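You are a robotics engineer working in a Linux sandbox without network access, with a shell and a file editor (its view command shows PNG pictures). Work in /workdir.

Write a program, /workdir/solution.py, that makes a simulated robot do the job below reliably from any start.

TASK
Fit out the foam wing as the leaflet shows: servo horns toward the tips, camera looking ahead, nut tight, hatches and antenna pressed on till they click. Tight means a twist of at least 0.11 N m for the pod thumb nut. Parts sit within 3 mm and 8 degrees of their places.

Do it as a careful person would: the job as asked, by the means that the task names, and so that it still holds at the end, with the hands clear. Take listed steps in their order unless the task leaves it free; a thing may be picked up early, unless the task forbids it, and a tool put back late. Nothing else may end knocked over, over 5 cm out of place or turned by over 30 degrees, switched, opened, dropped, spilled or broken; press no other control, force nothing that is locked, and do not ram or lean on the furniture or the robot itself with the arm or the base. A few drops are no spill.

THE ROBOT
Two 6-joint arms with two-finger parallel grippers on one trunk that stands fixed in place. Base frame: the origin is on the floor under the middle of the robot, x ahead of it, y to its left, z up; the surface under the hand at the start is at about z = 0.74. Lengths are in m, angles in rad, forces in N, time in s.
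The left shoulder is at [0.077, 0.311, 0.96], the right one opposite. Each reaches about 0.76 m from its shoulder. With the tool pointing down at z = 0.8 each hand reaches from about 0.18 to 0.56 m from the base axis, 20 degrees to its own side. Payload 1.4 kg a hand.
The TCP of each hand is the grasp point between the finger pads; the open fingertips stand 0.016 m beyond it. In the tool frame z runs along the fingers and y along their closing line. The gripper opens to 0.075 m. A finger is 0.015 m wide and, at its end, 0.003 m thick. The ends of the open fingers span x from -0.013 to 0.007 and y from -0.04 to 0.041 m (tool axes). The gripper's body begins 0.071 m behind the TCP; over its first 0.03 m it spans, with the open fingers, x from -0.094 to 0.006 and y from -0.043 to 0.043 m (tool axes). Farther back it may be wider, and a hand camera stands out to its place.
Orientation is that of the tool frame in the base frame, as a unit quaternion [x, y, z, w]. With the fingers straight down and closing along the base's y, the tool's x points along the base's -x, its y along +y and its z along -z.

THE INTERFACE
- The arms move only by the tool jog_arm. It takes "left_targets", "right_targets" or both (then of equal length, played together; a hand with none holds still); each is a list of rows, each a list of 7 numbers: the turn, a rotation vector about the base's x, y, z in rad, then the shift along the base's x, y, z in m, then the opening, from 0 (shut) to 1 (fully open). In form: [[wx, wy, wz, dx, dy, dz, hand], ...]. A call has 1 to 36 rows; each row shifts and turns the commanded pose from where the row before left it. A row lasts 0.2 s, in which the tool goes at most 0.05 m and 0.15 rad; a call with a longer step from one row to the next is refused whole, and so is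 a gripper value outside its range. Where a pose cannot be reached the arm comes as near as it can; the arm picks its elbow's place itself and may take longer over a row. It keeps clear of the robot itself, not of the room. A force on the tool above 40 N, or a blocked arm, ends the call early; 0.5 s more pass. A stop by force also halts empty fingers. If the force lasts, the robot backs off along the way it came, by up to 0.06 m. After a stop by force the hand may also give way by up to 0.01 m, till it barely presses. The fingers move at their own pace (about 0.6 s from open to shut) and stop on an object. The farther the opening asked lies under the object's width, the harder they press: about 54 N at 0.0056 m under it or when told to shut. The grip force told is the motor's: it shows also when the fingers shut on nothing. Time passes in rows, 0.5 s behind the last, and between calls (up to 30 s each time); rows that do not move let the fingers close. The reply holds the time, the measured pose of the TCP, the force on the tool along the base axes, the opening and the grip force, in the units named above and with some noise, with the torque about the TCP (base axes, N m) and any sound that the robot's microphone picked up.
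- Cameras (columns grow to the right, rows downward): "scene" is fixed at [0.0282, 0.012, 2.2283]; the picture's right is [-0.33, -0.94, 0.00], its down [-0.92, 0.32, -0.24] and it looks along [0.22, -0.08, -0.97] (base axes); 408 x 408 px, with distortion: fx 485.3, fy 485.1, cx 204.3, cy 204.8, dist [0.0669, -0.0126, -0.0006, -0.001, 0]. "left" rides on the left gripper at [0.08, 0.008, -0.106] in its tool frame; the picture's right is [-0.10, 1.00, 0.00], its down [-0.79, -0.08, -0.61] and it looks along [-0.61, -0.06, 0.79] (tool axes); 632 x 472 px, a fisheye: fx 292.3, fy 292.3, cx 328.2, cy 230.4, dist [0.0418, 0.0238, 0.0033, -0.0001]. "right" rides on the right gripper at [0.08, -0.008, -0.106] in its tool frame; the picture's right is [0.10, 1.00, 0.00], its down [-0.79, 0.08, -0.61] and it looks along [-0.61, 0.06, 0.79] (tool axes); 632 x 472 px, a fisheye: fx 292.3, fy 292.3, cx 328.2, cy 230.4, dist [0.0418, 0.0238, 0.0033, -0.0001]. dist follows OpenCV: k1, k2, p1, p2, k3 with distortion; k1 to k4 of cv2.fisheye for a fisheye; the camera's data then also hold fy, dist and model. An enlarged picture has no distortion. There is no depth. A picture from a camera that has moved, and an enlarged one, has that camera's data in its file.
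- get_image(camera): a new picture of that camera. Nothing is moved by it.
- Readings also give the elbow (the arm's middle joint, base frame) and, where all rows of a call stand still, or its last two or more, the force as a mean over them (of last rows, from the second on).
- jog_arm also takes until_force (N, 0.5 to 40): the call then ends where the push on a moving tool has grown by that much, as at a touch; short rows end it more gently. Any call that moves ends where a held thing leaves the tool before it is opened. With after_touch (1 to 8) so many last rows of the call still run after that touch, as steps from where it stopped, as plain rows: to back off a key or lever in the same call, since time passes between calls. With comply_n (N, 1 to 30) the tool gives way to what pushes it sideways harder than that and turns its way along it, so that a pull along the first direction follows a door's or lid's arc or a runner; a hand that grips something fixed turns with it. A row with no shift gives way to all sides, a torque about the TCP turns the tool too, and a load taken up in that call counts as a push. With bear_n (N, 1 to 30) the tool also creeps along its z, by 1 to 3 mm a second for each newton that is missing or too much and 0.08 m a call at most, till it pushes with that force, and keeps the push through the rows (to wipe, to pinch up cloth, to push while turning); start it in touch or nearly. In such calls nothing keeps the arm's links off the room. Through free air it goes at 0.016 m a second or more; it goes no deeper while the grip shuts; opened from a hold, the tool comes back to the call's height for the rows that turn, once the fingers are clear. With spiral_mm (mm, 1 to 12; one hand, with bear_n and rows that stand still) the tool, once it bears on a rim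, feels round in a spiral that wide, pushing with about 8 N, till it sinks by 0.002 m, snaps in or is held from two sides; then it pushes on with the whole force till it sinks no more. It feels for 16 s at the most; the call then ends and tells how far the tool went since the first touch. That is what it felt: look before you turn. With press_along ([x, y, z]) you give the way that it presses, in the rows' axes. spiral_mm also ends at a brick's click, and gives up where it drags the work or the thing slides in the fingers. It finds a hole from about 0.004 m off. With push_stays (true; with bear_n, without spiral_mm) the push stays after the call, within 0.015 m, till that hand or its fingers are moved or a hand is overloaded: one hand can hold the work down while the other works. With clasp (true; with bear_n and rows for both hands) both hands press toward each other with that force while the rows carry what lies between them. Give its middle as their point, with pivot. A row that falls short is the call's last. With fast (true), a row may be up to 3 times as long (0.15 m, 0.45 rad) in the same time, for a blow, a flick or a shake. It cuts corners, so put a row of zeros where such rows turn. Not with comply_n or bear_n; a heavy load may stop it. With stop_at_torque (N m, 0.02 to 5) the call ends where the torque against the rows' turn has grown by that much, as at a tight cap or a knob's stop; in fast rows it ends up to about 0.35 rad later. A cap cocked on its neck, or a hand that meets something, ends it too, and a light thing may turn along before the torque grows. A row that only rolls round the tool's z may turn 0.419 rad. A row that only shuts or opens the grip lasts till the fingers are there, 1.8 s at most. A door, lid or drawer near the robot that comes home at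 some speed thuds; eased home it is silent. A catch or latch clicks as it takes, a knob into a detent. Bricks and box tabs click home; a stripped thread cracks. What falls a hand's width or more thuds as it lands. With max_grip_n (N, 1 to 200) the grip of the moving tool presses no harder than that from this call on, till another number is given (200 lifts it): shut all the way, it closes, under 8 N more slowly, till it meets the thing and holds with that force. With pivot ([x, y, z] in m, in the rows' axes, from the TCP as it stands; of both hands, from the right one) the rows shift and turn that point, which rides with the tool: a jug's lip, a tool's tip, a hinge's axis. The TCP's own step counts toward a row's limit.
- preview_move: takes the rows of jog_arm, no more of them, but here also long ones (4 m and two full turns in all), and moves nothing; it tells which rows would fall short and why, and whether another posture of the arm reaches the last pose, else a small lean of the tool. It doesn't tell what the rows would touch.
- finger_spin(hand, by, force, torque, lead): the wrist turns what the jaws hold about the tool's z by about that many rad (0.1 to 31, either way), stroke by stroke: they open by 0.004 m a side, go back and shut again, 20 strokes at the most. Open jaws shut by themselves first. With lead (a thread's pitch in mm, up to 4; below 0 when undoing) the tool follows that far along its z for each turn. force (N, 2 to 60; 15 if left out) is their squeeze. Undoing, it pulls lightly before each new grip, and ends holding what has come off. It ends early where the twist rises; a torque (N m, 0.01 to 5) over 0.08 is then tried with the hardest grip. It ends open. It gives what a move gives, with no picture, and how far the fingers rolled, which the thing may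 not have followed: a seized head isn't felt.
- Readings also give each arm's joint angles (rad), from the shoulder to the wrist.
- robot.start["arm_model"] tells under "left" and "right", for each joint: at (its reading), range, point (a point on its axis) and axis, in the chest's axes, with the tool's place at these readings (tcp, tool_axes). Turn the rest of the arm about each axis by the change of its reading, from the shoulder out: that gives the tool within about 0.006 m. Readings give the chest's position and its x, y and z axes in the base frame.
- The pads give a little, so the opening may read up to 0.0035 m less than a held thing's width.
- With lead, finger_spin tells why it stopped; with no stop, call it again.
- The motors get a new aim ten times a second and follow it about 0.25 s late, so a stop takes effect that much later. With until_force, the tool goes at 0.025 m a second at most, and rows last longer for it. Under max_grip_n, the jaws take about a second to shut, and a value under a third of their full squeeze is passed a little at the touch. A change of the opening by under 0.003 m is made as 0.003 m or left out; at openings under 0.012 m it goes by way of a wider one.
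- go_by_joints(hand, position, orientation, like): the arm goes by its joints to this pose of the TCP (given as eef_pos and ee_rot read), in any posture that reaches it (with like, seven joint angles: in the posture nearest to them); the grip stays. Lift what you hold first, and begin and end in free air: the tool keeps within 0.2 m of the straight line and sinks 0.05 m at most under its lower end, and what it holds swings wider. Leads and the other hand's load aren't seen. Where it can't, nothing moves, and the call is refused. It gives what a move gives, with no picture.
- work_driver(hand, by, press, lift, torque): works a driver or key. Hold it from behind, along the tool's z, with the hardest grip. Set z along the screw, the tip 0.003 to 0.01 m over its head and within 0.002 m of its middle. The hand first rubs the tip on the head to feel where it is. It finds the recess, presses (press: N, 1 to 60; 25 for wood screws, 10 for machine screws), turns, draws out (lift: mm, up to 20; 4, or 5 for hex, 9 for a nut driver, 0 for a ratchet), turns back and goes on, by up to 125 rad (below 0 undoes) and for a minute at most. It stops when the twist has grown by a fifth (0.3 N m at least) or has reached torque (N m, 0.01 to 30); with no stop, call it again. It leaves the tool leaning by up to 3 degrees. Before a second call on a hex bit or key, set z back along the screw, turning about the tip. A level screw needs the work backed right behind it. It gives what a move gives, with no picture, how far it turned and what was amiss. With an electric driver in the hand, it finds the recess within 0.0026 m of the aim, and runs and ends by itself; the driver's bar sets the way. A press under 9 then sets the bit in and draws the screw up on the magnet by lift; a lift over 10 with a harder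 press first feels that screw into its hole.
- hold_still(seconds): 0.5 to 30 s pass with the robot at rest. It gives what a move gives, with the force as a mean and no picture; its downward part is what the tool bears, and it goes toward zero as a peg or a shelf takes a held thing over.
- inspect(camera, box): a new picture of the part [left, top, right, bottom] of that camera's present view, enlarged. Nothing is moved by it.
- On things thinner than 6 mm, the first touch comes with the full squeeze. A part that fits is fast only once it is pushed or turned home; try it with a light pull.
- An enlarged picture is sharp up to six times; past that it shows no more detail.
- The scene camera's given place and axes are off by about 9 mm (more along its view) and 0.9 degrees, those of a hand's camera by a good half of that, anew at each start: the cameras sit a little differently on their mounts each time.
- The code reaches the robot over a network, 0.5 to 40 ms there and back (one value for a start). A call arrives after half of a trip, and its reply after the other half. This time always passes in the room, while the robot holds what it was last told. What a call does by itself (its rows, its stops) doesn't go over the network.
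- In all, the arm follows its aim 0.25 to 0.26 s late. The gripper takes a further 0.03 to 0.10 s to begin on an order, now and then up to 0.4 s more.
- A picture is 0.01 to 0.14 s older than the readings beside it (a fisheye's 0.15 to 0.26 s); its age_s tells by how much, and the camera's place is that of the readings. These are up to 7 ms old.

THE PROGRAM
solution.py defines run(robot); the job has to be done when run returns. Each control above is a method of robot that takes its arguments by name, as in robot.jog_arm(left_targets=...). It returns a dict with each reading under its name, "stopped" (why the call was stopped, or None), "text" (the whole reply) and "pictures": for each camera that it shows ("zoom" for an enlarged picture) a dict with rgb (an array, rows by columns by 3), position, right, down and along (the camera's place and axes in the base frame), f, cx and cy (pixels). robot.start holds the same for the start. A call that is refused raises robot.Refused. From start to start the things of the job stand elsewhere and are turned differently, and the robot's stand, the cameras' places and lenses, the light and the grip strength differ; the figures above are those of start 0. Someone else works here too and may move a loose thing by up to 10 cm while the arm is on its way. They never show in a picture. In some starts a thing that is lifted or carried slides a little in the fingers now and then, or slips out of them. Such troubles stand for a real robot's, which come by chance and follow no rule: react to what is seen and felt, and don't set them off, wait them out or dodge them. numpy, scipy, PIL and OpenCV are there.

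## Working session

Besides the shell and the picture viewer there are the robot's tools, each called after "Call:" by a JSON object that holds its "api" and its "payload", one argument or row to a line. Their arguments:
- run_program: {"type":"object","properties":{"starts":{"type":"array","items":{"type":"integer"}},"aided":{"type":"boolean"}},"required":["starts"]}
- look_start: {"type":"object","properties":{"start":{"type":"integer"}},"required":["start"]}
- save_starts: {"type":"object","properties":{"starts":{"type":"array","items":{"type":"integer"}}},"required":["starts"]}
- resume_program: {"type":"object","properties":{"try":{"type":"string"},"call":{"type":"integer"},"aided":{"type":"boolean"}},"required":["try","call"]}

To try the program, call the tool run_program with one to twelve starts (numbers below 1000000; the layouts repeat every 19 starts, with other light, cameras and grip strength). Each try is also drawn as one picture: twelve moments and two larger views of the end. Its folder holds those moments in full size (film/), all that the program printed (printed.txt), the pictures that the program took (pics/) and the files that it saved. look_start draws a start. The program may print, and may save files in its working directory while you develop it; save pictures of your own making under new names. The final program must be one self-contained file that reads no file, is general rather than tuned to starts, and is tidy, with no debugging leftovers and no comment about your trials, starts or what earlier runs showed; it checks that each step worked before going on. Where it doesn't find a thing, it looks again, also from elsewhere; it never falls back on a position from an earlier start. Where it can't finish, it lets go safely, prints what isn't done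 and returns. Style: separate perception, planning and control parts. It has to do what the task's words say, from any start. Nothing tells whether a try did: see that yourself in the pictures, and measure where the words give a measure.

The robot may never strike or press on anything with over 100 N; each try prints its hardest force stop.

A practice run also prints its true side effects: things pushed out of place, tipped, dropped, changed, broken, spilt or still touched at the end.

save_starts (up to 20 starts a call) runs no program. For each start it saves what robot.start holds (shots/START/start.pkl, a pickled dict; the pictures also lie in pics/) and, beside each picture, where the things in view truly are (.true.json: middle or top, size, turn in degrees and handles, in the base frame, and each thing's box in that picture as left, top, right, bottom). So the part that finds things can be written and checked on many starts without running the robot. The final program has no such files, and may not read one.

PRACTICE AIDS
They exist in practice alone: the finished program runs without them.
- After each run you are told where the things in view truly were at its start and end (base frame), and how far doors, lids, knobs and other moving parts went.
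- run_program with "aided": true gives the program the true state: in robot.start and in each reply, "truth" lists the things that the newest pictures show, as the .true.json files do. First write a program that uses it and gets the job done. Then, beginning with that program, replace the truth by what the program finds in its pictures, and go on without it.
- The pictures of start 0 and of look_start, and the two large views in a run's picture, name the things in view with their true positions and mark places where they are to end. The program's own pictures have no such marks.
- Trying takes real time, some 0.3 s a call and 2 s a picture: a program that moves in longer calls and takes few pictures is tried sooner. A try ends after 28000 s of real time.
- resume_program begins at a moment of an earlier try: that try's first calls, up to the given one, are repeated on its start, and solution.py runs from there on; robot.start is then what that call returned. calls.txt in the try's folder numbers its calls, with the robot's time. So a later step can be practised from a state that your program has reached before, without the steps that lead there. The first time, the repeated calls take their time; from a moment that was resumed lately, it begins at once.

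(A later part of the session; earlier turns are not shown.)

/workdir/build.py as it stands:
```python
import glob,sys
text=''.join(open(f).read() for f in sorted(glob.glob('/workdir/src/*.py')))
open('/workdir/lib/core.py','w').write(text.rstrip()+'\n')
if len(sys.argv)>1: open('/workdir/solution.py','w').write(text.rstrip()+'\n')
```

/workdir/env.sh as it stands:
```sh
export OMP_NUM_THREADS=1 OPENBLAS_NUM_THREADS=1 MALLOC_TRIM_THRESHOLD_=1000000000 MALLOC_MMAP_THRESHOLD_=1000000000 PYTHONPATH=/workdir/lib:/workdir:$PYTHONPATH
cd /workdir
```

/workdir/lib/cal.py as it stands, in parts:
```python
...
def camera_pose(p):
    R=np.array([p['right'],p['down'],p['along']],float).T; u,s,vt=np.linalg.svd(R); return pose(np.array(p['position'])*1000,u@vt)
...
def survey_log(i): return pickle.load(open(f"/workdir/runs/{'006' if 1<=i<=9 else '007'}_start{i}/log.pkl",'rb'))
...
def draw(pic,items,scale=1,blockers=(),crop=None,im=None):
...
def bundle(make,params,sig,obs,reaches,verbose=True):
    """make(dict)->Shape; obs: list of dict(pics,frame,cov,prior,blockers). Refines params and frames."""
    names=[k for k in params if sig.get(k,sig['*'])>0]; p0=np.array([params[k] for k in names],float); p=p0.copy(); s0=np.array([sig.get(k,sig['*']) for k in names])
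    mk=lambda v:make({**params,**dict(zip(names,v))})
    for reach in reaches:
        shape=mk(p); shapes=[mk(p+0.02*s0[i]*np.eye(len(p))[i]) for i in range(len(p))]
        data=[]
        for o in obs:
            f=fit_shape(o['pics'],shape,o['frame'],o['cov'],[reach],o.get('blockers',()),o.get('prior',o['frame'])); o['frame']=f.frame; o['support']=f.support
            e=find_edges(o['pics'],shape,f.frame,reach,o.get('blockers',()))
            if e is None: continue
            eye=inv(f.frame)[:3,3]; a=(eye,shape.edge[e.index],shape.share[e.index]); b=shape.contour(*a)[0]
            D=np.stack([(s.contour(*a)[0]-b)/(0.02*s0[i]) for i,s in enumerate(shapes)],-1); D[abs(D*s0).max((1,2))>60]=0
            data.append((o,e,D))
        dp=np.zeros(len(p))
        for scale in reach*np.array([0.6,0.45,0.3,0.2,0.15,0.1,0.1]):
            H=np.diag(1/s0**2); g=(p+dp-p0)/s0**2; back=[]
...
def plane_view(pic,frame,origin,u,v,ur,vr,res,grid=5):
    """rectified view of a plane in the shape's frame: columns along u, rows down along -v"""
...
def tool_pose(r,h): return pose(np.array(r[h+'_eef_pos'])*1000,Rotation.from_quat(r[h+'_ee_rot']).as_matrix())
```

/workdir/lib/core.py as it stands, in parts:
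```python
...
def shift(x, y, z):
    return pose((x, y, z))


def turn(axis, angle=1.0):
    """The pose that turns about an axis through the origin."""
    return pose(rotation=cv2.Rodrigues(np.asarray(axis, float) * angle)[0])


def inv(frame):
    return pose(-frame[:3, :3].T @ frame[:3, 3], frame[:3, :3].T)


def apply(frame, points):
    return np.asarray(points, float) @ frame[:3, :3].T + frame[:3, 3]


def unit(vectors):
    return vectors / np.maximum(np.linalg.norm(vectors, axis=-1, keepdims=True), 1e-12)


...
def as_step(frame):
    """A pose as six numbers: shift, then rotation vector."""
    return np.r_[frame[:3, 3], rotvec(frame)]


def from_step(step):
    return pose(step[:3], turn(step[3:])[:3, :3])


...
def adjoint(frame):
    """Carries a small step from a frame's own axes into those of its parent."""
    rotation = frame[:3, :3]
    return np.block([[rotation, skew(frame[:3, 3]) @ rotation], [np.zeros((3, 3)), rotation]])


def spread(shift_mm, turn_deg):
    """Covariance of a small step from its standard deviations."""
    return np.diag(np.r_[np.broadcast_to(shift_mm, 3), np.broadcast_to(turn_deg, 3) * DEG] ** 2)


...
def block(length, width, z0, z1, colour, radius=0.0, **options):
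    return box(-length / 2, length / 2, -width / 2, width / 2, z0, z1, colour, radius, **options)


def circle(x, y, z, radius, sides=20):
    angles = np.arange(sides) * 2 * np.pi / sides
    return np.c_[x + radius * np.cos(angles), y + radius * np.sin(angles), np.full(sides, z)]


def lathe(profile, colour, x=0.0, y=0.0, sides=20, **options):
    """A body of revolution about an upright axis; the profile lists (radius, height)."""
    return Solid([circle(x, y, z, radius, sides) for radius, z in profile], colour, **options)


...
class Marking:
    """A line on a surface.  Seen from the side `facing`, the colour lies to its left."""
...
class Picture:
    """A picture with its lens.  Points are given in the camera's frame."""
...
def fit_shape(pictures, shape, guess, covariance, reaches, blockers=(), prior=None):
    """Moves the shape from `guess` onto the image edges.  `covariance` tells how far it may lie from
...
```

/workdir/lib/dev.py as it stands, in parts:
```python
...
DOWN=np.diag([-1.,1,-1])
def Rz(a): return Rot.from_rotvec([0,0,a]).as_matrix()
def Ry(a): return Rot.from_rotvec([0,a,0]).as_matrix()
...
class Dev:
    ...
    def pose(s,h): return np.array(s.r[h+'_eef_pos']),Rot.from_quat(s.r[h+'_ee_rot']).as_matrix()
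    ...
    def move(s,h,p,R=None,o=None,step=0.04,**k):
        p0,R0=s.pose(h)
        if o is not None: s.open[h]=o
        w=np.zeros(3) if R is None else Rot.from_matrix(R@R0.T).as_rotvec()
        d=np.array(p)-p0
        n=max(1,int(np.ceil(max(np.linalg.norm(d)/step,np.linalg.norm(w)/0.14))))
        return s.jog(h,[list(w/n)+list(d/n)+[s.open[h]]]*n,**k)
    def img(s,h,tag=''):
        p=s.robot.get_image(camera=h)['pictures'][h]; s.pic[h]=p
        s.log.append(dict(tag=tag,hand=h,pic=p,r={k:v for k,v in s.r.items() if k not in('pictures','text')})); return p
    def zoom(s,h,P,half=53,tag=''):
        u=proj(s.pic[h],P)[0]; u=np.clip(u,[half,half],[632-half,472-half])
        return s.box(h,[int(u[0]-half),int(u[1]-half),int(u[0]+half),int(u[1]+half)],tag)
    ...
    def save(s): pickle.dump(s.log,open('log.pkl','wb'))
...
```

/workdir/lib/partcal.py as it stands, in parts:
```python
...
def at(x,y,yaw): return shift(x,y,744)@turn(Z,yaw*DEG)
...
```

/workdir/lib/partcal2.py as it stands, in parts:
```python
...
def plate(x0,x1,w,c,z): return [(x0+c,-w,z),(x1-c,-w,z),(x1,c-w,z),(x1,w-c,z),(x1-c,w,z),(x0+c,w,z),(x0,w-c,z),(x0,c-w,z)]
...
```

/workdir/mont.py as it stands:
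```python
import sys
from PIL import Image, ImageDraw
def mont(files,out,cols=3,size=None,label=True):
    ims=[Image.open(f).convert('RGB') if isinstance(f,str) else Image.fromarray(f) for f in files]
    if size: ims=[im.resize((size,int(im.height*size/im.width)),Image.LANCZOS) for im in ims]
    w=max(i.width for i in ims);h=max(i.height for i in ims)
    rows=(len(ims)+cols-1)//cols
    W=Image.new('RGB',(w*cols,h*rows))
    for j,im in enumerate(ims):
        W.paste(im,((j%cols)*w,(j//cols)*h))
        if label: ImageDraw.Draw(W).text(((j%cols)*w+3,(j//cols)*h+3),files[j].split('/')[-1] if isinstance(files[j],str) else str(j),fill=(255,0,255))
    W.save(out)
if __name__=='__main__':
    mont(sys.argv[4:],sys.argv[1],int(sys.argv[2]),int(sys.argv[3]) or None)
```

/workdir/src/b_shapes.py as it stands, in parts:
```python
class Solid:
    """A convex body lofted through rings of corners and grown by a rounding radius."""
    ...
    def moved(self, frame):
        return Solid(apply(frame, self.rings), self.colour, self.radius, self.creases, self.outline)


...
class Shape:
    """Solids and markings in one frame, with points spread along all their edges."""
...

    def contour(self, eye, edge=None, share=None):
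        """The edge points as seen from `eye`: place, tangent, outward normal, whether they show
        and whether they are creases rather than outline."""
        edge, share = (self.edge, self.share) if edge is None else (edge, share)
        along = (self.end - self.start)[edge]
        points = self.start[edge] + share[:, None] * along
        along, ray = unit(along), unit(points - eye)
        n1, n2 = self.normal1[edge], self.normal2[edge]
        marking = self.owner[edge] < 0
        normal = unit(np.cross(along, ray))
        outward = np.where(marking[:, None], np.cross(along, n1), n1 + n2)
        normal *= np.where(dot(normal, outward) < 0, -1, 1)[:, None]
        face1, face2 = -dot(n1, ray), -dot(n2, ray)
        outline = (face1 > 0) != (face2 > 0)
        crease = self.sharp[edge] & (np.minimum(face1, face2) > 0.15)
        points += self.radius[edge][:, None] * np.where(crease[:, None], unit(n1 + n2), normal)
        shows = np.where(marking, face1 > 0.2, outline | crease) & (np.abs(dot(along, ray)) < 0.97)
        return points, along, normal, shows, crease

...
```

View /workdir/v/a.png

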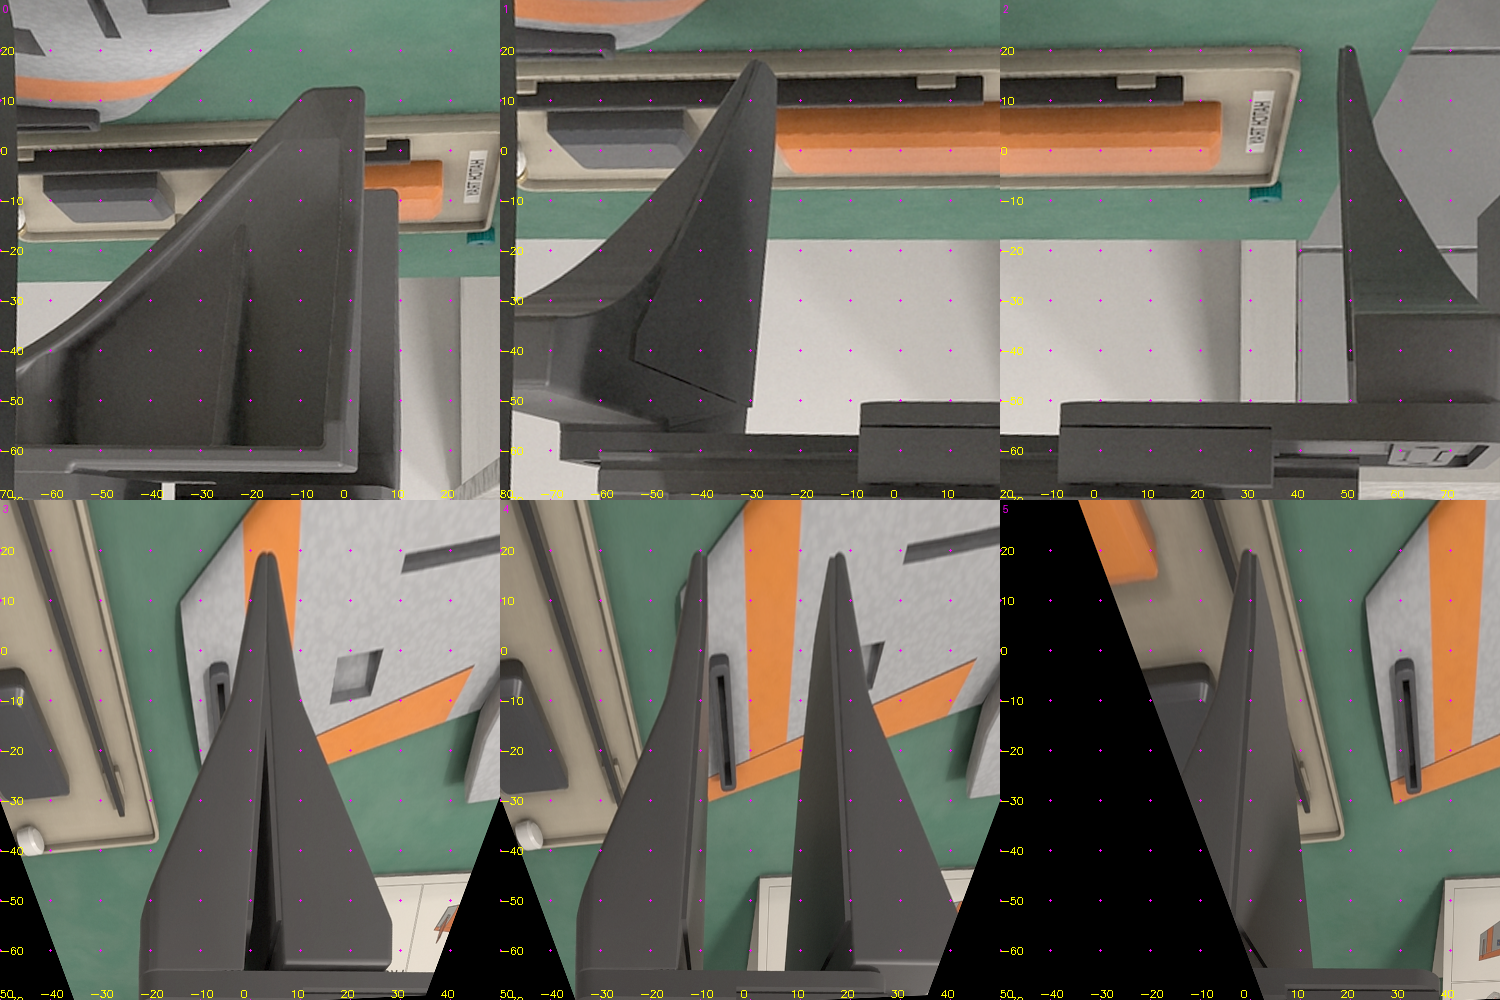

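```bash
cd /workdir; source env.sh; python3 - <<'E'
import re
s=open('src/b_shapes.py').read()
s=s.replace('''    def contour(self, eye''','''    def without(self, unwanted):
        """Leaves out the edge points that a test of (place, direction, number of the solid) picks."""
        along = (self.end - self.start)[self.edge]
        keep = ~unwanted(self.start[self.edge] + self.share[:, None] * along, unit(along), self.owner[self.edge])
        self.edge, self.share, self.length = self.edge[keep], self.share[keep], self.length[keep]
        return self

    def contour(self, eye''')
open('src/b_shapes.py','w').write(s)
s=open('lib/cal.py').read()
s=s.replace('''    mk=lambda v:make({**params,**dict(zip(names,v))})
    for reach in reaches:
        shape=mk(p); shapes=[mk(p+0.02*s0[i]*np.eye(len(p))[i]) for i in range(len(p))]
        data=[]
        for o in obs:
''','''    mk=lambda v,key:make({**params,**dict(zip(names,v))},*(() if key is None else (key,)))
    for reach in reaches:
        made={k:(mk(p,k),[mk(p+0.02*s0[i]*np.eye(len(p))[i],k) for i in range(len(p))]) for k in set(o.get('key') for o in obs)}
        data=[]
        for o in obs:
            shape,shapes=made[o.get('key')]
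''')
open('lib/cal.py','w').write(s)
E
python3 build.py
cat > lib/fingercal.py <<'E'
from cal import *
ZS=[16,14.5,5,-5,-14,-30,-45,-57,-66]
P={}
for i,(xb,xf,yi,yib,yo,yob) in enumerate([(-3.5,4,0,0,1.5,1.5),(-5.5,5.5,0,0,2.3,2.3),(-13,5.5,0,0,3.7,4),(-22,5.5,0,0,5.3,6.5),(-31,5.5,0.2,0.2,7.5,10),(-50,5.5,1,1,14,16),(-70,5.5,2,2,20.5,22),(-88,5.5,2.7,2.7,25,25),(-90,5.5,3,3,25,25)]):
    P.update({f'xb{i}':xb,f'xf{i}':xf,f'yi{i}':yi,f'yo{i}':yo,f'yob{i}':yob})
for k in range(6): P[f'm{k}']=0
SIG={'*':0.7}; SIG.update({f'xb{i}':0.5 for i in range(9)}); SIG.update({f'xf{i}':0.2 for i in range(9)}); SIG.update({f'yi{i}':0.05 if i<4 else 1 for i in range(9)}); SIG.update({f'm{k}':4 if k<3 else 0.008 for k in range(6)})
def make(p,key):
    w,own=key; S=[]
    for s in (1,-1):
        rings=[[(p[f'xf{i}'],s*(w/2+p[f'yi{i}']),z),(p[f'xf{i}'],s*(w/2+p[f'yo{i}']),z),(p[f'xb{i}'],s*(w/2+p[f'yob{i}']),z),(p[f'xb{i}'],s*(w/2+p[f'yi{i}']),z)] for i,z in enumerate(ZS)]
        S+=[Solid(rings[i:i+2],'black',creases=False) for i in range(len(ZS)-1)]
    f=from_step(np.array([p[f'm{k}'] for k in range(6)])*own)
    if own: S=[a.moved(f) for a in S]
    sh=Shape(S,spacing=2.0)
    return sh.without(lambda q,d,o:((abs(d@f[:3,2])<1e-3)&(apply(inv(f),q)[:,2]<15.9))|(apply(inv(f),q)[:,2]<-50))
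if __name__=='__main__':
    obs=[]; L=pickle.load(open('runs/005_start0/log.pkl','rb')); NOM={}
    for h in ('left','right'):
        r=pickle.load(open('shots/0/start.pkl','rb')); NOM[h]=inv(camera_pose(r['pictures'][h]))@tool_pose(r,h)
    def first(pics,h,w):
        sh=make(P,(w,0)); best=None; A=adjoint(inv(NOM[h])); cov=A@spread(3.5,0.4)@A.T
        for d in [(0,0,0),(4,0,0),(-4,0,0),(0,4,0),(0,-4,0)]:
            f=fit_shape(pics,sh,shift(*d)@NOM[h],cov,[5,3,1.5],prior=NOM[h])
            if best is None or f.support>best.support: best=f
        return best.frame,cov
    f,cov=first([Picture(L[79]['pic'])],'right',74.9); P.update({f'm{k}':v for k,v in enumerate(as_step(inv(NOM['right'])@f))})
    for i in (79,81,83,85): obs.append(dict(pics=[Picture(L[j]['pic']) for j in (i,i+1)],frame=NOM['right'],prior=NOM['right'],cov=spread(0.01,0.001),key=(L[i]['r']['right_gripper_width']*1000,1),h='right'))
    for i in range(19):
        l=survey_log(i)
        for h in ('left','right'):
            e=[x for x in l if x['tag']==f'cal {h}0'][0]; pics=[Picture(e['pic'])]; f,cov=first(pics,h,74.9)
            obs.append(dict(pics=pics,frame=f,prior=NOM[h],cov=cov,key=(74.9,0),h=h))
    p=bundle(make,P,SIG,obs,[2,1.5,1,1]); pickle.dump((p,NOM,[(o['h'],o['frame']) for o in obs[4:]]),open('fingercal.pkl','wb'))
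    E=np.array([as_step(NOM[o['h']]@inv(o['frame']))*[1,1,1,57.3,57.3,57.3] for o in obs[4:]]); print(E[:8]); print(E[::2].mean(0),E[1::2].mean(0),E.std(0))
    mont([draw(obs[i]['pics'][-1],[(make(p,obs[i]['key']),obs[i]['frame'])]) for i in (0,2,3)]+[draw(obs[i]['pics'][0],[(make(p,obs[i]['key']),obs[i]['frame'])],2)[200:832,320:952] for i in (6,9,12)],'v/a.png',3,520)
E
time python3 lib/fingercal.py
```

```text
support [0.69 0.63 0.61 0.08 0.56 0.62 0.68 0.71 0.7  0.68 0.66 0.74 0.65 0.68 0.72 0.66 0.76 0.72 0.56 0.67 0.67 0.7  0.64 0.73 0.7  0.68 0.62 0.46 0.7  0.74 0.71 0.66 0.71 0.65 0.57 0.68 0.68 0.57 0.61
 0.69 0.58 0.66] rms [0.09 0.08 0.14 0.36 0.09 0.11 0.15 0.12 0.11 0.14 0.11 0.14 0.14 0.13 0.11 0.11 0.08 0.11 0.1  0.14 0.17 0.1  0.14 0.12 0.13 0.13 0.1  0.12 0.11 0.1  0.12 0.13 0.12 0.11 0.11 0.13 0.11 0.13 0.11
 0.11 0.13 0.12]
xb0=-3.64(±0.5), xf0=3.91, yi0=0.0640, yo0=1.50(±0.7), yob0=1.50(±0.7), xb1=-6.31(±0.3), xf1=5.41, yi1=-0.0460, yo1=2.73, yob1=2.30(±0.7), xb2=-14.90(±0.3), xf2=5.55, yi2=-0.0894, yo2=4.37, yob2=4.00(±0.7), xb3=-22.77(±0.3), xf3=5.46, yi3=0.0228, yo3=6.12, yob3=6.50(±0.7), xb4=-31.54(±0.4), xf4=5.76, yi4=0.75, yo4=7.96, yob4=10.00(±0.7), xb5=-48.36(±0.4), xf5=5.60, yi5=2.27, yo5=14.96, yob5=16.00(±0.7), xb6=-69.86(±0.5), xf6=5.73, yi6=4.92, yo6=21.06, yob6=22.00(±0.7), xb7=-87.87(±0.5), xf7=5.63, yi7=5.73(±0.4), yo7=25.26(±0.3), yob7=25.00(±0.7), xb8=-90.00(±0.5), xf8=5.50, yi8=3.00(±1.0), yo8=25.00(±0.7), yob8=25.00(±0.7), m0=4.04, m1=2.77, m2=-3.64, m3=-0.0090, m4=-0.0020, m5=-0.0027
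[[-2.4   4.89  3.68  0.11 -0.08  0.41]
 [-2.5   1.2   5.4   0.23 -0.27 -0.15]
 [ 2.38 -2.15 10.87 -0.1   0.24  0.  ]
 [ 2.57 -0.48 -8.83  0.11  0.39 -0.01]
 [ 2.45  3.21  6.22 -0.03 -0.07 -0.21]
 [-0.06  1.49 -0.52 -0.13 -0.01 -0.38]
 [-2.05  5.59  0.86  0.3  -0.11 -0.41]
 [ 0.57  2.62 -6.48 -0.39  0.22  0.51]]
[-0.24  1.7   2.76  0.09 -0.03  0.  ] [-0.81  0.24 -0.45  0.02  0.06  0.09] [1.7  3.02 6.07 0.24 0.17 0.3 ]
real	1m50.006s
user	1m18.459s
sys	0m20.508s
```

View /workdir/v/a.png

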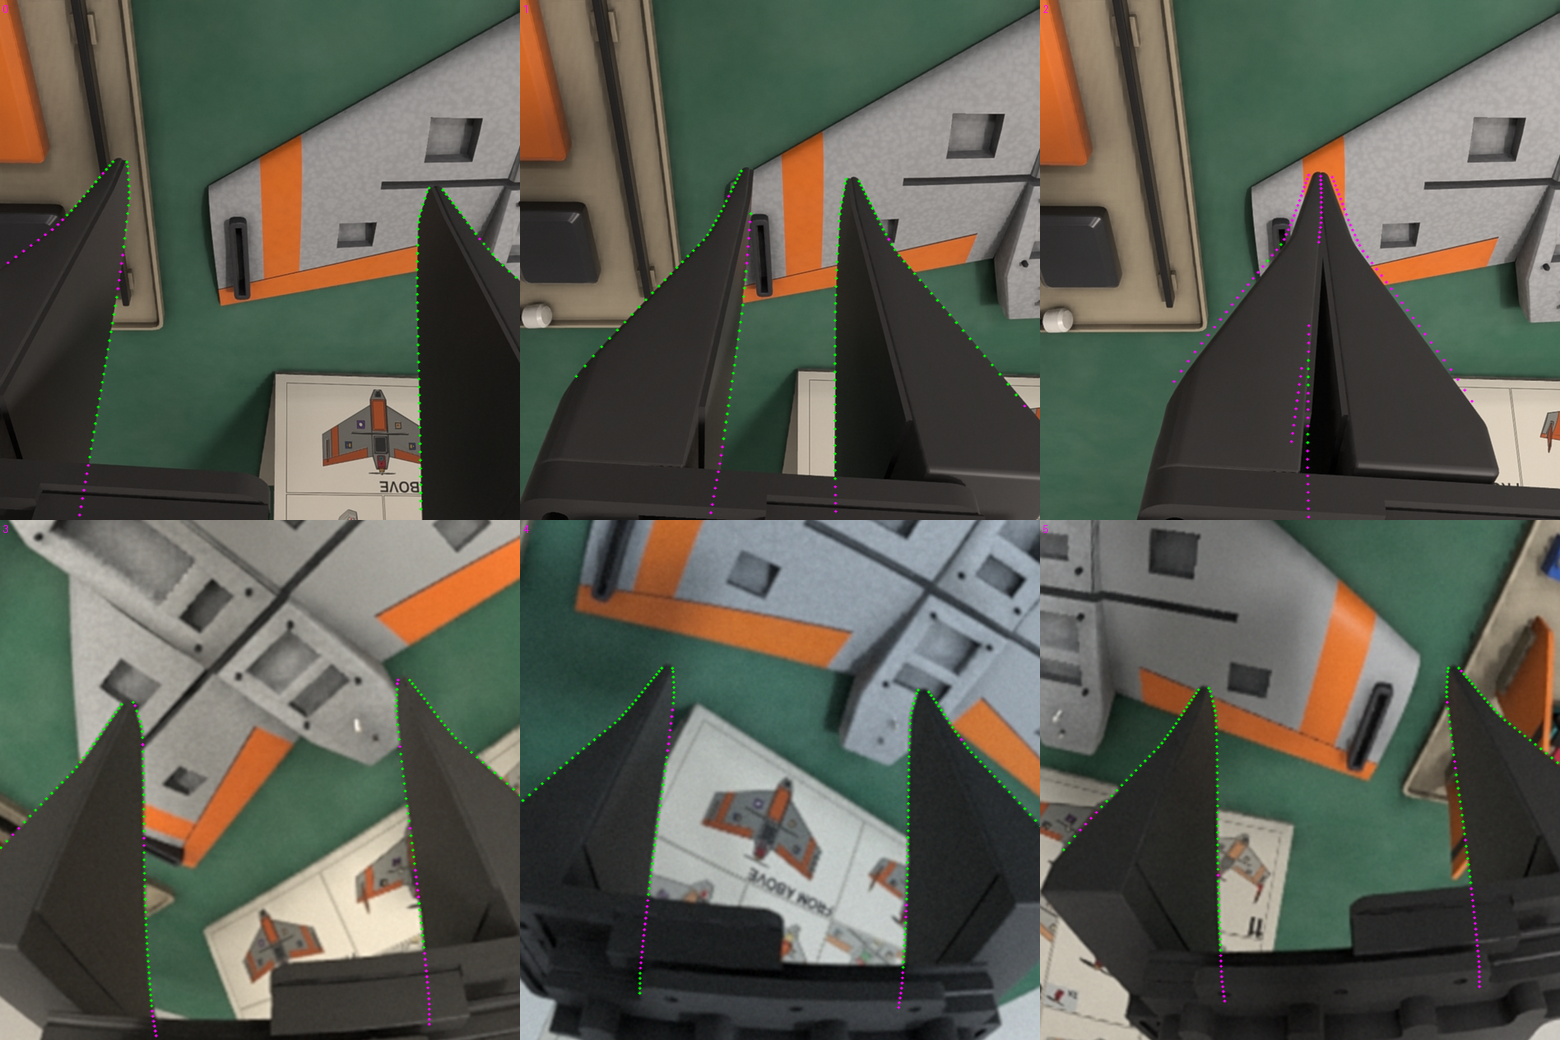

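```bash
cd /workdir; source env.sh; python3 - <<'E'
from cal import *
r=pickle.load(open('shots/0/start.pkl','rb')); print(r['arm_model'])
p,F=pickle.load(open('wingcal.pkl','rb')); print({k:round(float(v),3) for k,v in p.items()})
l=survey_log(3)
for e in l:
    if 'box' not in e: print(e['tag'],e['r'][e['hand']+'_eef_pos'],e['r'][e['hand']+'_joint angles'])
    else: print('  ',e['box'])
E
```

```text
{'left': {'at': [-0.55519, 0.08709, 0.0, 1.71967, 1.32767, 1.579, -0.55344], 'range': [[-2.58309, 3.01942], [-1.53589, 2.05949], [0.0, 0.0], [0.03491, 3.05433], [-1.53589, 1.53589], [0.03491, 3.10669], [-2.05949, 2.05949]], 'point': [[0.06, 0.3, -0.0409], [0.077, 0.3105, 0.0], [0.077, 0.3105, 0.0], [0.0965, 0.3226, 0.263], [0.3109, 0.4556, 0.2641], [0.3449, 0.4767, 0.1904], [0.3114, 0.4563, 0.1548]], 'axis': [[0.0, 0.0, -1.0], [-0.5271, 0.8498, 0.0], [0.0, 0.0, 0.0], [-0.5271, 0.8498, 0.0], [-0.5271, 0.8498, 0.0], [0.8498, 0.5271, 0.0072], [-0.0018, -0.0108, 0.9999]], 'slides': [False, False, False, False, False, False, False], 'tcp': [0.2676, 0.4576, 0.0237], 'tool_axes': [[-1.0, -0.0017, -0.0019], [-0.0017, 0.9999, 0.0108], [0.0018, 0.0108, -0.9999]]}, 'right': {'at': [0.49218, 0.18605, 0.0, 1.60064, 1.35682, 1.57254, 0.48939], 'range': [[-2.58309, 3.01942], [-1.53589, 2.05949], [0.0, 0.0], [0.03491, 3.05433], [-1.53589, 1.53589], [0.03491, 3.10669], [-2.05949, 2.05949]], 'point': [[0.06, -0.3, -0.0409], [0.0776, -0.2905, 0.0], [0.0776, -0.2905, 0.0], [0.1206, -0.2675, 0.2594], [0.3429, -0.1483, 0.2656], [0.3776, -0.1297, 0.1915], [0.3428, -0.1485, 0.1563]], 'axis': [[0.0, 0.0, 1.0], [-0.4725, 0.8813, 0.0], [0.0, 0.0, 0.0], [-0.4725, 0.8813, 0.0], [-0.4725, 0.8813, 0.0], [-0.8813, -0.4725, 0.0018], [-0.0008, -0.0023, -1.0]], 'slides': [False, False, False, False, False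, False, False], 'tcp': [0.2987, -0.1489, 0.0253], 'tool_axes': [[-1.0, -0.0027, 0.0008], [-0.0027, 1.0, -0.0023], [-0.0008, -0.0023, -1.0]]}}
{'H': 25.169, 'le0': -102.168, 'le1': 0.588, 'te0': 94.938, 'te1': 0.191, 'tip': 220.0, 'z0': 0.999, 't0': 25.156, 't1': -0.063, 'ale0': -101.418, 'ale1': 0.578, 'ate0': 95.898, 'ate1': 0.191, 'esc0': 67.027, 'esc1': 83.158, 'escw': 18.552, 'ap0': 33.511, 'ap1': 60.285, 'apw': 18.335, 'sp0': 16.974, 'sp1': 23.064, 'spw': 110.548, 'rx0': -14.489, 'rx1': 0.583, 'rxw': 14.557, 'b0': -96.463, 'b1': -25.754, 'bw': 17.339, 'c0': -132.668, 'c1': -113.734, 'cw': 10.581, 'p0': -98.477, 'p1': 4.399, 'p2': 32.609, 'p3': 85.439, 'pw': 21.407, 'pr': 1.996, 'ph': 4.87, 'pr2': 0.997, 'ph2': 3.439, 'stud': 107.6, 'pin': 125.5, 'sr': 2.0, 'sh': 11.5, 'pinr': 2.0, 'pinh': 5.0, 'vx': -10.998, 'vy': 72.046, 'vw': 14.542, 'sx': -11.003, 'sy': 72.03, 'sw': 12.574, 'vox': 63.022, 'voy': 121.994, 'vol': 12.026, 'vow': 12.543, 'st0': 160.02, 'st1': 185.924, 'h0': 57.432, 'h1': 0.266, 'hw': 0.8, 'el': 52.044, 'k0': 44.367, 'k1': 121.011, 'ky': 201.918, 'kw': 6.346, 'kh': 19.27, 's0': 48.393, 's1': 113.791, 'ksw': 2.751, 'kz': 20.064, 'lez': 2.025, 'ler': 7.072, 'tez': 1.593, 'fw': 31.803, 'fnose': -141.014, 'fnw': 14.001, 'fsn': -102.895, 'fst': 100.091, 'ftail': 144.954, 'ftw': 19.805, 'fr': 3.965}
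survey right0 [0.2837, -0.4726, 0.9701] [-0.574, 0.176, 0.0, 1.674, 1.292, 1.569, -0.567]
   [170, 20, 490, 260]
survey right1 [0.4733, -0.4719, 0.9159] [-0.361, 0.993, 0.0, 0.611, 1.536, 1.564, -0.368]
   [190, 0, 470, 230]
survey right2 [0.3324, -0.1975, 0.9513] [0.309, 0.237, 0.0, 1.676, 1.23, 1.56, 0.305]
cal right0 [0.494, -0.1882, 0.9226] [0.297, 0.972, 0.0, 0.62, 1.536, 1.578, -0.445]
cal right1 [0.3334, -0.2527, 0.8557] [0.286, 0.251, 0.0, 2.054, 0.84, 1.573, -0.789]
cal right2 [0.4413, -0.2499, 0.8705] [0.29, 0.564, 0.0, 1.566, 1.044, 1.686, -1.26]
cal right3 [0.502, -0.3034, 0.8641] [0.021, 0.941, 0.0, 0.916, 1.29, 1.571, -0.29]
cal right4 [0.3532, -0.2423, 0.8615] [0.34, 0.234, 0.0, 2.051, 0.866, 1.573, -1.389]
cal right5 [0.3359, -0.0909, 0.8949] [0.567, 0.361, 0.0, 1.726, 1.04, 1.649, 1.239]
cal right6 [0.4997, -0.2876, 0.8945] [0.12, 0.77, 0.0, 1.098, 1.278, 1.569, -1.18]
cal right7 [0.3794, -0.2497, 0.8899] [0.063, 0.365, 0.0, 1.754, 1.028, 1.571, 0.766]
cal right8 [0.3804, -0.1674, 0.9086] [0.396, 0.187, 0.0, 1.901, 0.735, 1.646, 0.257]
survey left0 [0.277, 0.2268, 0.972] [0.269, -0.007, 0.0, 1.864, 1.281, 1.562, 0.267]
   [170, 20, 490, 260]
survey left1 [0.4778, 0.2275, 0.9215] [0.157, 0.841, 0.0, 0.869, 1.433, 1.574, 0.159]
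   [190, 0, 470, 230]
survey left2 [0.3292, -0.0411, 0.9489] [0.826, 0.836, 0.0, 0.766, 1.538, 1.564, 0.824]
cal left0 [0.3321, 0.0909, 0.8954] [0.661, 0.482, 0.0, 1.564, 1.098, 1.583, 0.0]
cal left1 [0.3319, 0.0471, 0.9128] [0.852, 0.48, 0.0, 1.494, 1.166, 1.567, -1.066]
cal left2 [0.3721, 0.0444, 0.9119] [0.745, 0.539, 0.0, 1.395, 1.164, 1.466, -1.248]
cal left3 [0.3271, -0.1017, 0.8729] [1.047, 1.152, 0.0, 0.476, 1.508, 1.559, -0.841]
cal left4 [0.3613, 0.0339, 0.8908] [0.784, 0.7, 0.0, 1.234, 1.216, 1.571, -0.585]
cal left5 [0.4397, 0.0641, 0.8805] [0.553, 0.677, 0.0, 1.297, 0.942, 1.644, 0.304]
cal left6 [0.3887, -0.0509, 0.864] [0.731, 0.922, 0.0, 0.948, 1.271, 1.583, 1.492]
cal left7 [0.3749, 0.0814, 0.876] [0.492, 0.506, 0.0, 1.606, 1.035, 1.569, 1.414]
cal left8 [0.4858, 0.0356, 0.8844] [0.536, 1.077, 0.0, 0.559, 1.353, 1.656, 0.578]
```

```bash
cd /workdir; source env.sh; cat > lib/partcal3.py <<'E'
from partcal2 import *
def hatch(L,h,g,colour,k):
    ring=lambda i,j,c,z:plate(-L/2+i,L/2-i,27-j,c,z)
    q=lambda n:getattr(g,k+n)
    return [Solid([ring(0,0,q('c0'),0),ring(0,0,q('c0'),q('a')),ring(q('i'),q('j'),q('c1'),h-q('b')),ring(q('i')+q('e'),q('j')+q('e'),q('c1'),h)],colour)]
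def antenna(g):
    return [lathe([(g.ag,0),(g.ag,g.az0)],'gold'),lathe([(g.ab,g.az0),(g.ab,g.az1),(g.ab2,g.az2)],'black'),lathe([(g.ast,g.az2),(g.ast,g.az3)],'black',sides=10),
        lathe([(g.ac0,g.az3),(g.ac,g.az4),(g.ac,g.az5),(g.ac1,g.az6)],'white')]
def make(p,full=True):
    g=type('o',(),p); S=[]; M=[]
    for k,L,h,c in (('n',114,19,'orange'),('t',64,16,'black')): S+=[s.moved(at(p[k+'_x'],p[k+'_y'],p[k+'_a'])) for s in hatch(L,h,g,c,k)]
    S+=[block(220,5,0,12,'black',g.spr).moved(at(g.s_x,g.s_y,g.s_a))]
    if full:
        S+=[s.moved(shift(g.a_x,g.a_y,g.a_z)@turn(Z,g.a_a*DEG)@turn(Y,(90-g.a_t)*DEG)) for s in antenna(g)]
        S+=[lathe([(g.nr,740),(g.nr,740+g.nh)],'teal',g.u_x,g.u_y)]; M=[Marking(circle(g.u_x,g.u_y,740+g.nh,g.nhr,10),'black')]
    return Shape(S,M)
P=dict(n_x=335,n_y=-452,n_a=-2,t_x=462,t_y=-457,t_a=-2,s_x=407,s_y=-394,s_a=-2,spr=0.6)
for k in 'nt': P.update({k+'c0':2.5,k+'c1':2.5,k+'a':1.5,k+'i':4,k+'j':4,k+'b':1.5,k+'e':1.5})
SIG={'*':2.0}; SIG.update({k:0.4 for k in P if '_' in k})
if __name__=='__main__':
    sh=make(P,False); obs=[]; c=shift(400,-450,750); A=adjoint(c)
    for g in G[4:]:
        pics=[Picture(l['pic']) for l in g]; cam=camera_pose(g[0]['pic']); best=None
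        for a in (-4,0,4):
          for dx in (-10,0,10):
            for dy in (-10,0,10):
                f=fit_shape(pics[:1],sh,inv(cam)@c@shift(dx,dy,0)@turn(Z,a*DEG)@inv(c),A@spread(8,3)@A.T,[8,4,2])
                if best is None or f.support>best.support: best=f
        obs.append(dict(pics=pics,frame=best.frame,cov=A@spread(8,3)@A.T))
    p=bundle(lambda p:make(p,False),P,SIG,obs,[2,1.5,1,0.8,0.8]); F=[o['frame'] for o in obs]; pickle.dump((p,F),open('partcal3.pkl','wb'))
    sh=make(p,False); ims=[draw(obs[i]['pics'][j],[(sh,F[i])]) for i,j in ((1,1),(2,3),(2,2))]
    ims+=[plane_view(obs[i]['pics'][j],F[i],(0,0,751),X,Y,(505,570),(-515,-450),0.103) for i,j in ((1,2),(2,4))]+[plane_view(obs[3]['pics'][1],F[3],(0,0,751),X,Y,(230,295),(-570,-505),0.103)]
    mont(ims,'v/a.png',3,530)
E
time python3 lib/partcal3.py
```

```text
support [0.59 0.63 0.7  0.72] rms [0.2  0.19 0.17 0.17]
n_x=334.37, n_y=-452.09(±0.3), n_a=-2.12, t_x=462.50, t_y=-456.75(±0.3), t_a=-1.96, s_x=407.14(±0.3), s_y=-394.15, s_a=-2.07, spr=1.75, nc0=3.04, nc1=1.85, na=8.93(±0.4), ni=3.76, nj=2.37, nb=3.40(±0.5), ne=1.18, tc0=1.84, tc1=0.45, ta=4.66(±0.3), ti=3.23(±0.4), tj=2.90(±0.5), tb=1.20(±1.5), te=0.48(±0.4)
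real	0m33.968s
user	0m27.999s
sys	0m3.926s
```

View /workdir/v/a.png

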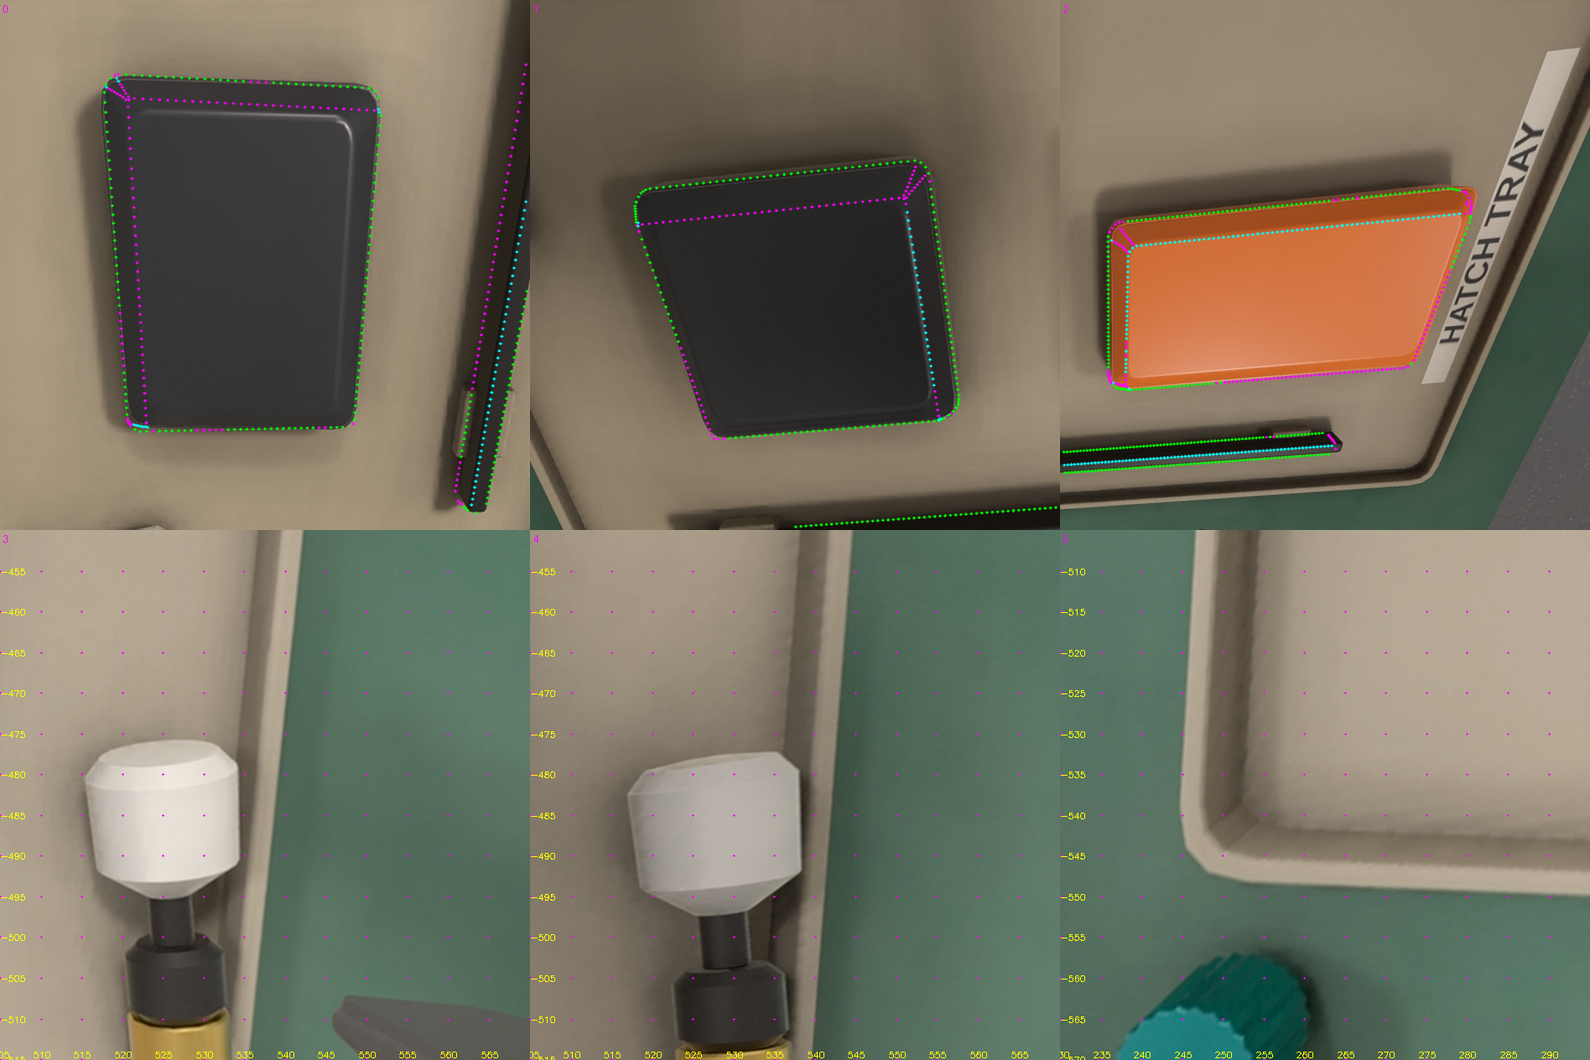

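```bash
cd /workdir; cat > solution.py <<'E'
import sys; sys.path.insert(0,'/workdir/lib')
from dev import *
def run(robot):
    d=Dev(robot)
    def view(h,p,az,t,targets,tag):
        R=Rz(np.radians(az))@Ry(-np.radians(t))@DOWN
        p0=d.pose(h)[0]; d.move(h,[p0[0],p0[1],max(p0[2],0.9)]); d.move(h,[p[0],p[1],0.9],R); d.move(h,p,R); print(tag,d.pose(h)[0],d.r['stopped'])
        d.img(h,tag)
        for n,P,half in targets: d.zoom(h,P,half,tag+' '+n)
    H=[('tail',(0.462,-0.457,0.752),53),('nose',(0.335,-0.452,0.752),80),('ant',(0.526,-0.497,0.752),40),('nut',(0.248,-0.565,0.746),40)]
    view('right',(0.40,-0.29,0.83),-90,50,H,'Ra')
    view('right',(0.30,-0.46,0.83),0,50,H[:1]+H[2:3],'Rb')
    view('right',(0.50,-0.50,0.83),0,0,H[:1]+H[2:3],'Rc')
    view('right',(0.27,-0.55,0.82),-40,0,H[3:],'Rd')
    view('right',(0.25,-0.47,0.82),-90,45,H[3:],'Re')
    Gs=[('camera',(0.449,0.215,0.757),40),('vtx',(0.452,0.277,0.755),40),('pod',(0.505,0.244,0.76),60),('servo',(0.349,0.168,0.756),40),('sat',(0.391,0.218,0.752),40),('fin',(0.424,0.167,0.783),70)]
    view('left',(0.42,0.37,0.84),-90,45,Gs,'La')
    view('left',(0.32,0.24,0.85),0,45,Gs[:3],'Lb')
    view('left',(0.45,0.26,0.84),0,0,Gs[:2],'Lc')
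    d.save()
E
```

```text
(no output)
```

Call:
{"api": "run_program", "payload": {
  "starts": [0],
  "aided": true
}}

```text
start 0: the program ran to its end; ended at 35 s after 53 calls; force stops 0; side effects: none; picture: runs/008_start0/film.png
truly, at the start (base frame, m): foam wing middle [0.391, -0.112, 0.758], turned -89.0 degrees; carbon spar middle [0.407, -0.394, 0.75], turned -2.0 degrees; wing battery middle [0.314, 0.284, 0.756], turned -93.0 degrees; radio receiver middle [0.283, 0.213, 0.751], turned 99.0 degrees; autopilot module middle [0.394, 0.28, 0.752], turned -93.0 degrees; motor driver middle [0.335, 0.223, 0.751], turned -93.0 degrees; wing camera middle [0.449, 0.215, 0.757], turned -93.0 degrees; satellite receiver middle [0.391, 0.218, 0.752], turned -93.0 degrees; video transmitter middle [0.452, 0.277, 0.755], turned -93.0 degrees; servo middle [0.293, 0.171, 0.756], turned -93.0 degrees; servo middle [0.349, 0.168, 0.756], turned -93.0 degrees; wing fin middle [0.424, 0.167, 0.783], turned -93.0 degrees; wing fin middle [0.505, 0.162, 0.783], turned -93.0 degrees; motor pod middle [0.505, 0.244, 0.759], turned -93.0 degrees; nose hatch middle [0.335, -0.452, 0.753], turned -92.0 degrees; tail hatch middle [0.462, -0.457, 0.752], turned -92.0 degrees
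truly, at the end (base frame, m): foam wing middle [0.391, -0.112, 0.758], turned -89.0 degrees; carbon spar middle [0.407, -0.394, 0.75], turned -2.0 degrees; wing battery middle [0.314, 0.284, 0.756], turned -93.0 degrees; radio receiver middle [0.283, 0.213, 0.751], turned 99.0 degrees; autopilot module middle [0.394, 0.28, 0.752], turned -93.0 degrees; motor driver middle [0.335, 0.223, 0.751], turned -93.0 degrees; wing camera middle [0.449, 0.215, 0.757], turned -93.0 degrees; satellite receiver middle [0.391, 0.218, 0.752], turned -93.0 degrees; video transmitter middle [0.452, 0.277, 0.755], turned -93.0 degrees; servo middle [0.293, 0.171, 0.756], turned -93.0 degrees; servo middle [0.349, 0.168, 0.756], turned -93.0 degrees; wing fin middle [0.424, 0.167, 0.783], turned -93.0 degrees; wing fin middle [0.505, 0.162, 0.783], turned -93.0 degrees; motor pod middle [0.505, 0.244, 0.759], turned -93.0 degrees; nose hatch middle [0.335, -0.452, 0.753], turned -92.0 degrees; tail hatch middle [0.462, -0.457, 0.752], turned -92.0 degrees
Ra [ 0.4026 -0.2881  0.8309] None
Rb [ 0.3007 -0.4626  0.8331] None
Rc [ 0.4991 -0.5002  0.8299] None
Rd [ 0.2701 -0.5509  0.8226] None
Re [ 0.2501 -0.4713  0.8227] None
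La [0.4186 0.3704 0.8817] None
Lb [0.3192 0.2373 0.8507] None
Lc [0.4533 0.2601 0.8406] None
```

```bash
cd /workdir; source env.sh; cat > t1.py <<'E'
from cal import *
L=pickle.load(open('runs/008_start0/log.pkl','rb'))
Z_=[l for l in L if 'box' in l]; print([(i,l['tag']) for i,l in enumerate(Z_)])
f=lambda l:((l['pic']['rgb']/255.)**0.7*255).astype(np.uint8)
mont([f(l) for l in Z_[:10]],'v/a.png',5,320); mont([f(l) for l in Z_[10:]],'v/b.png',4,400)
E
python3 t1.py
```

```text
[(0, 'Ra tail'), (1, 'Ra nose'), (2, 'Ra ant'), (3, 'Ra nut'), (4, 'Rb tail'), (5, 'Rb ant'), (6, 'Rc tail'), (7, 'Rc ant'), (8, 'Rd nut'), (9, 'Re nut'), (10, 'La camera'), (11, 'La vtx'), (12, 'La pod'), (13, 'La servo'), (14, 'La sat'), (15, 'La fin'), (16, 'Lb camera'), (17, 'Lb vtx'), (18, 'Lb pod'), (19, 'Lc camera'), (20, 'Lc vtx')]
```

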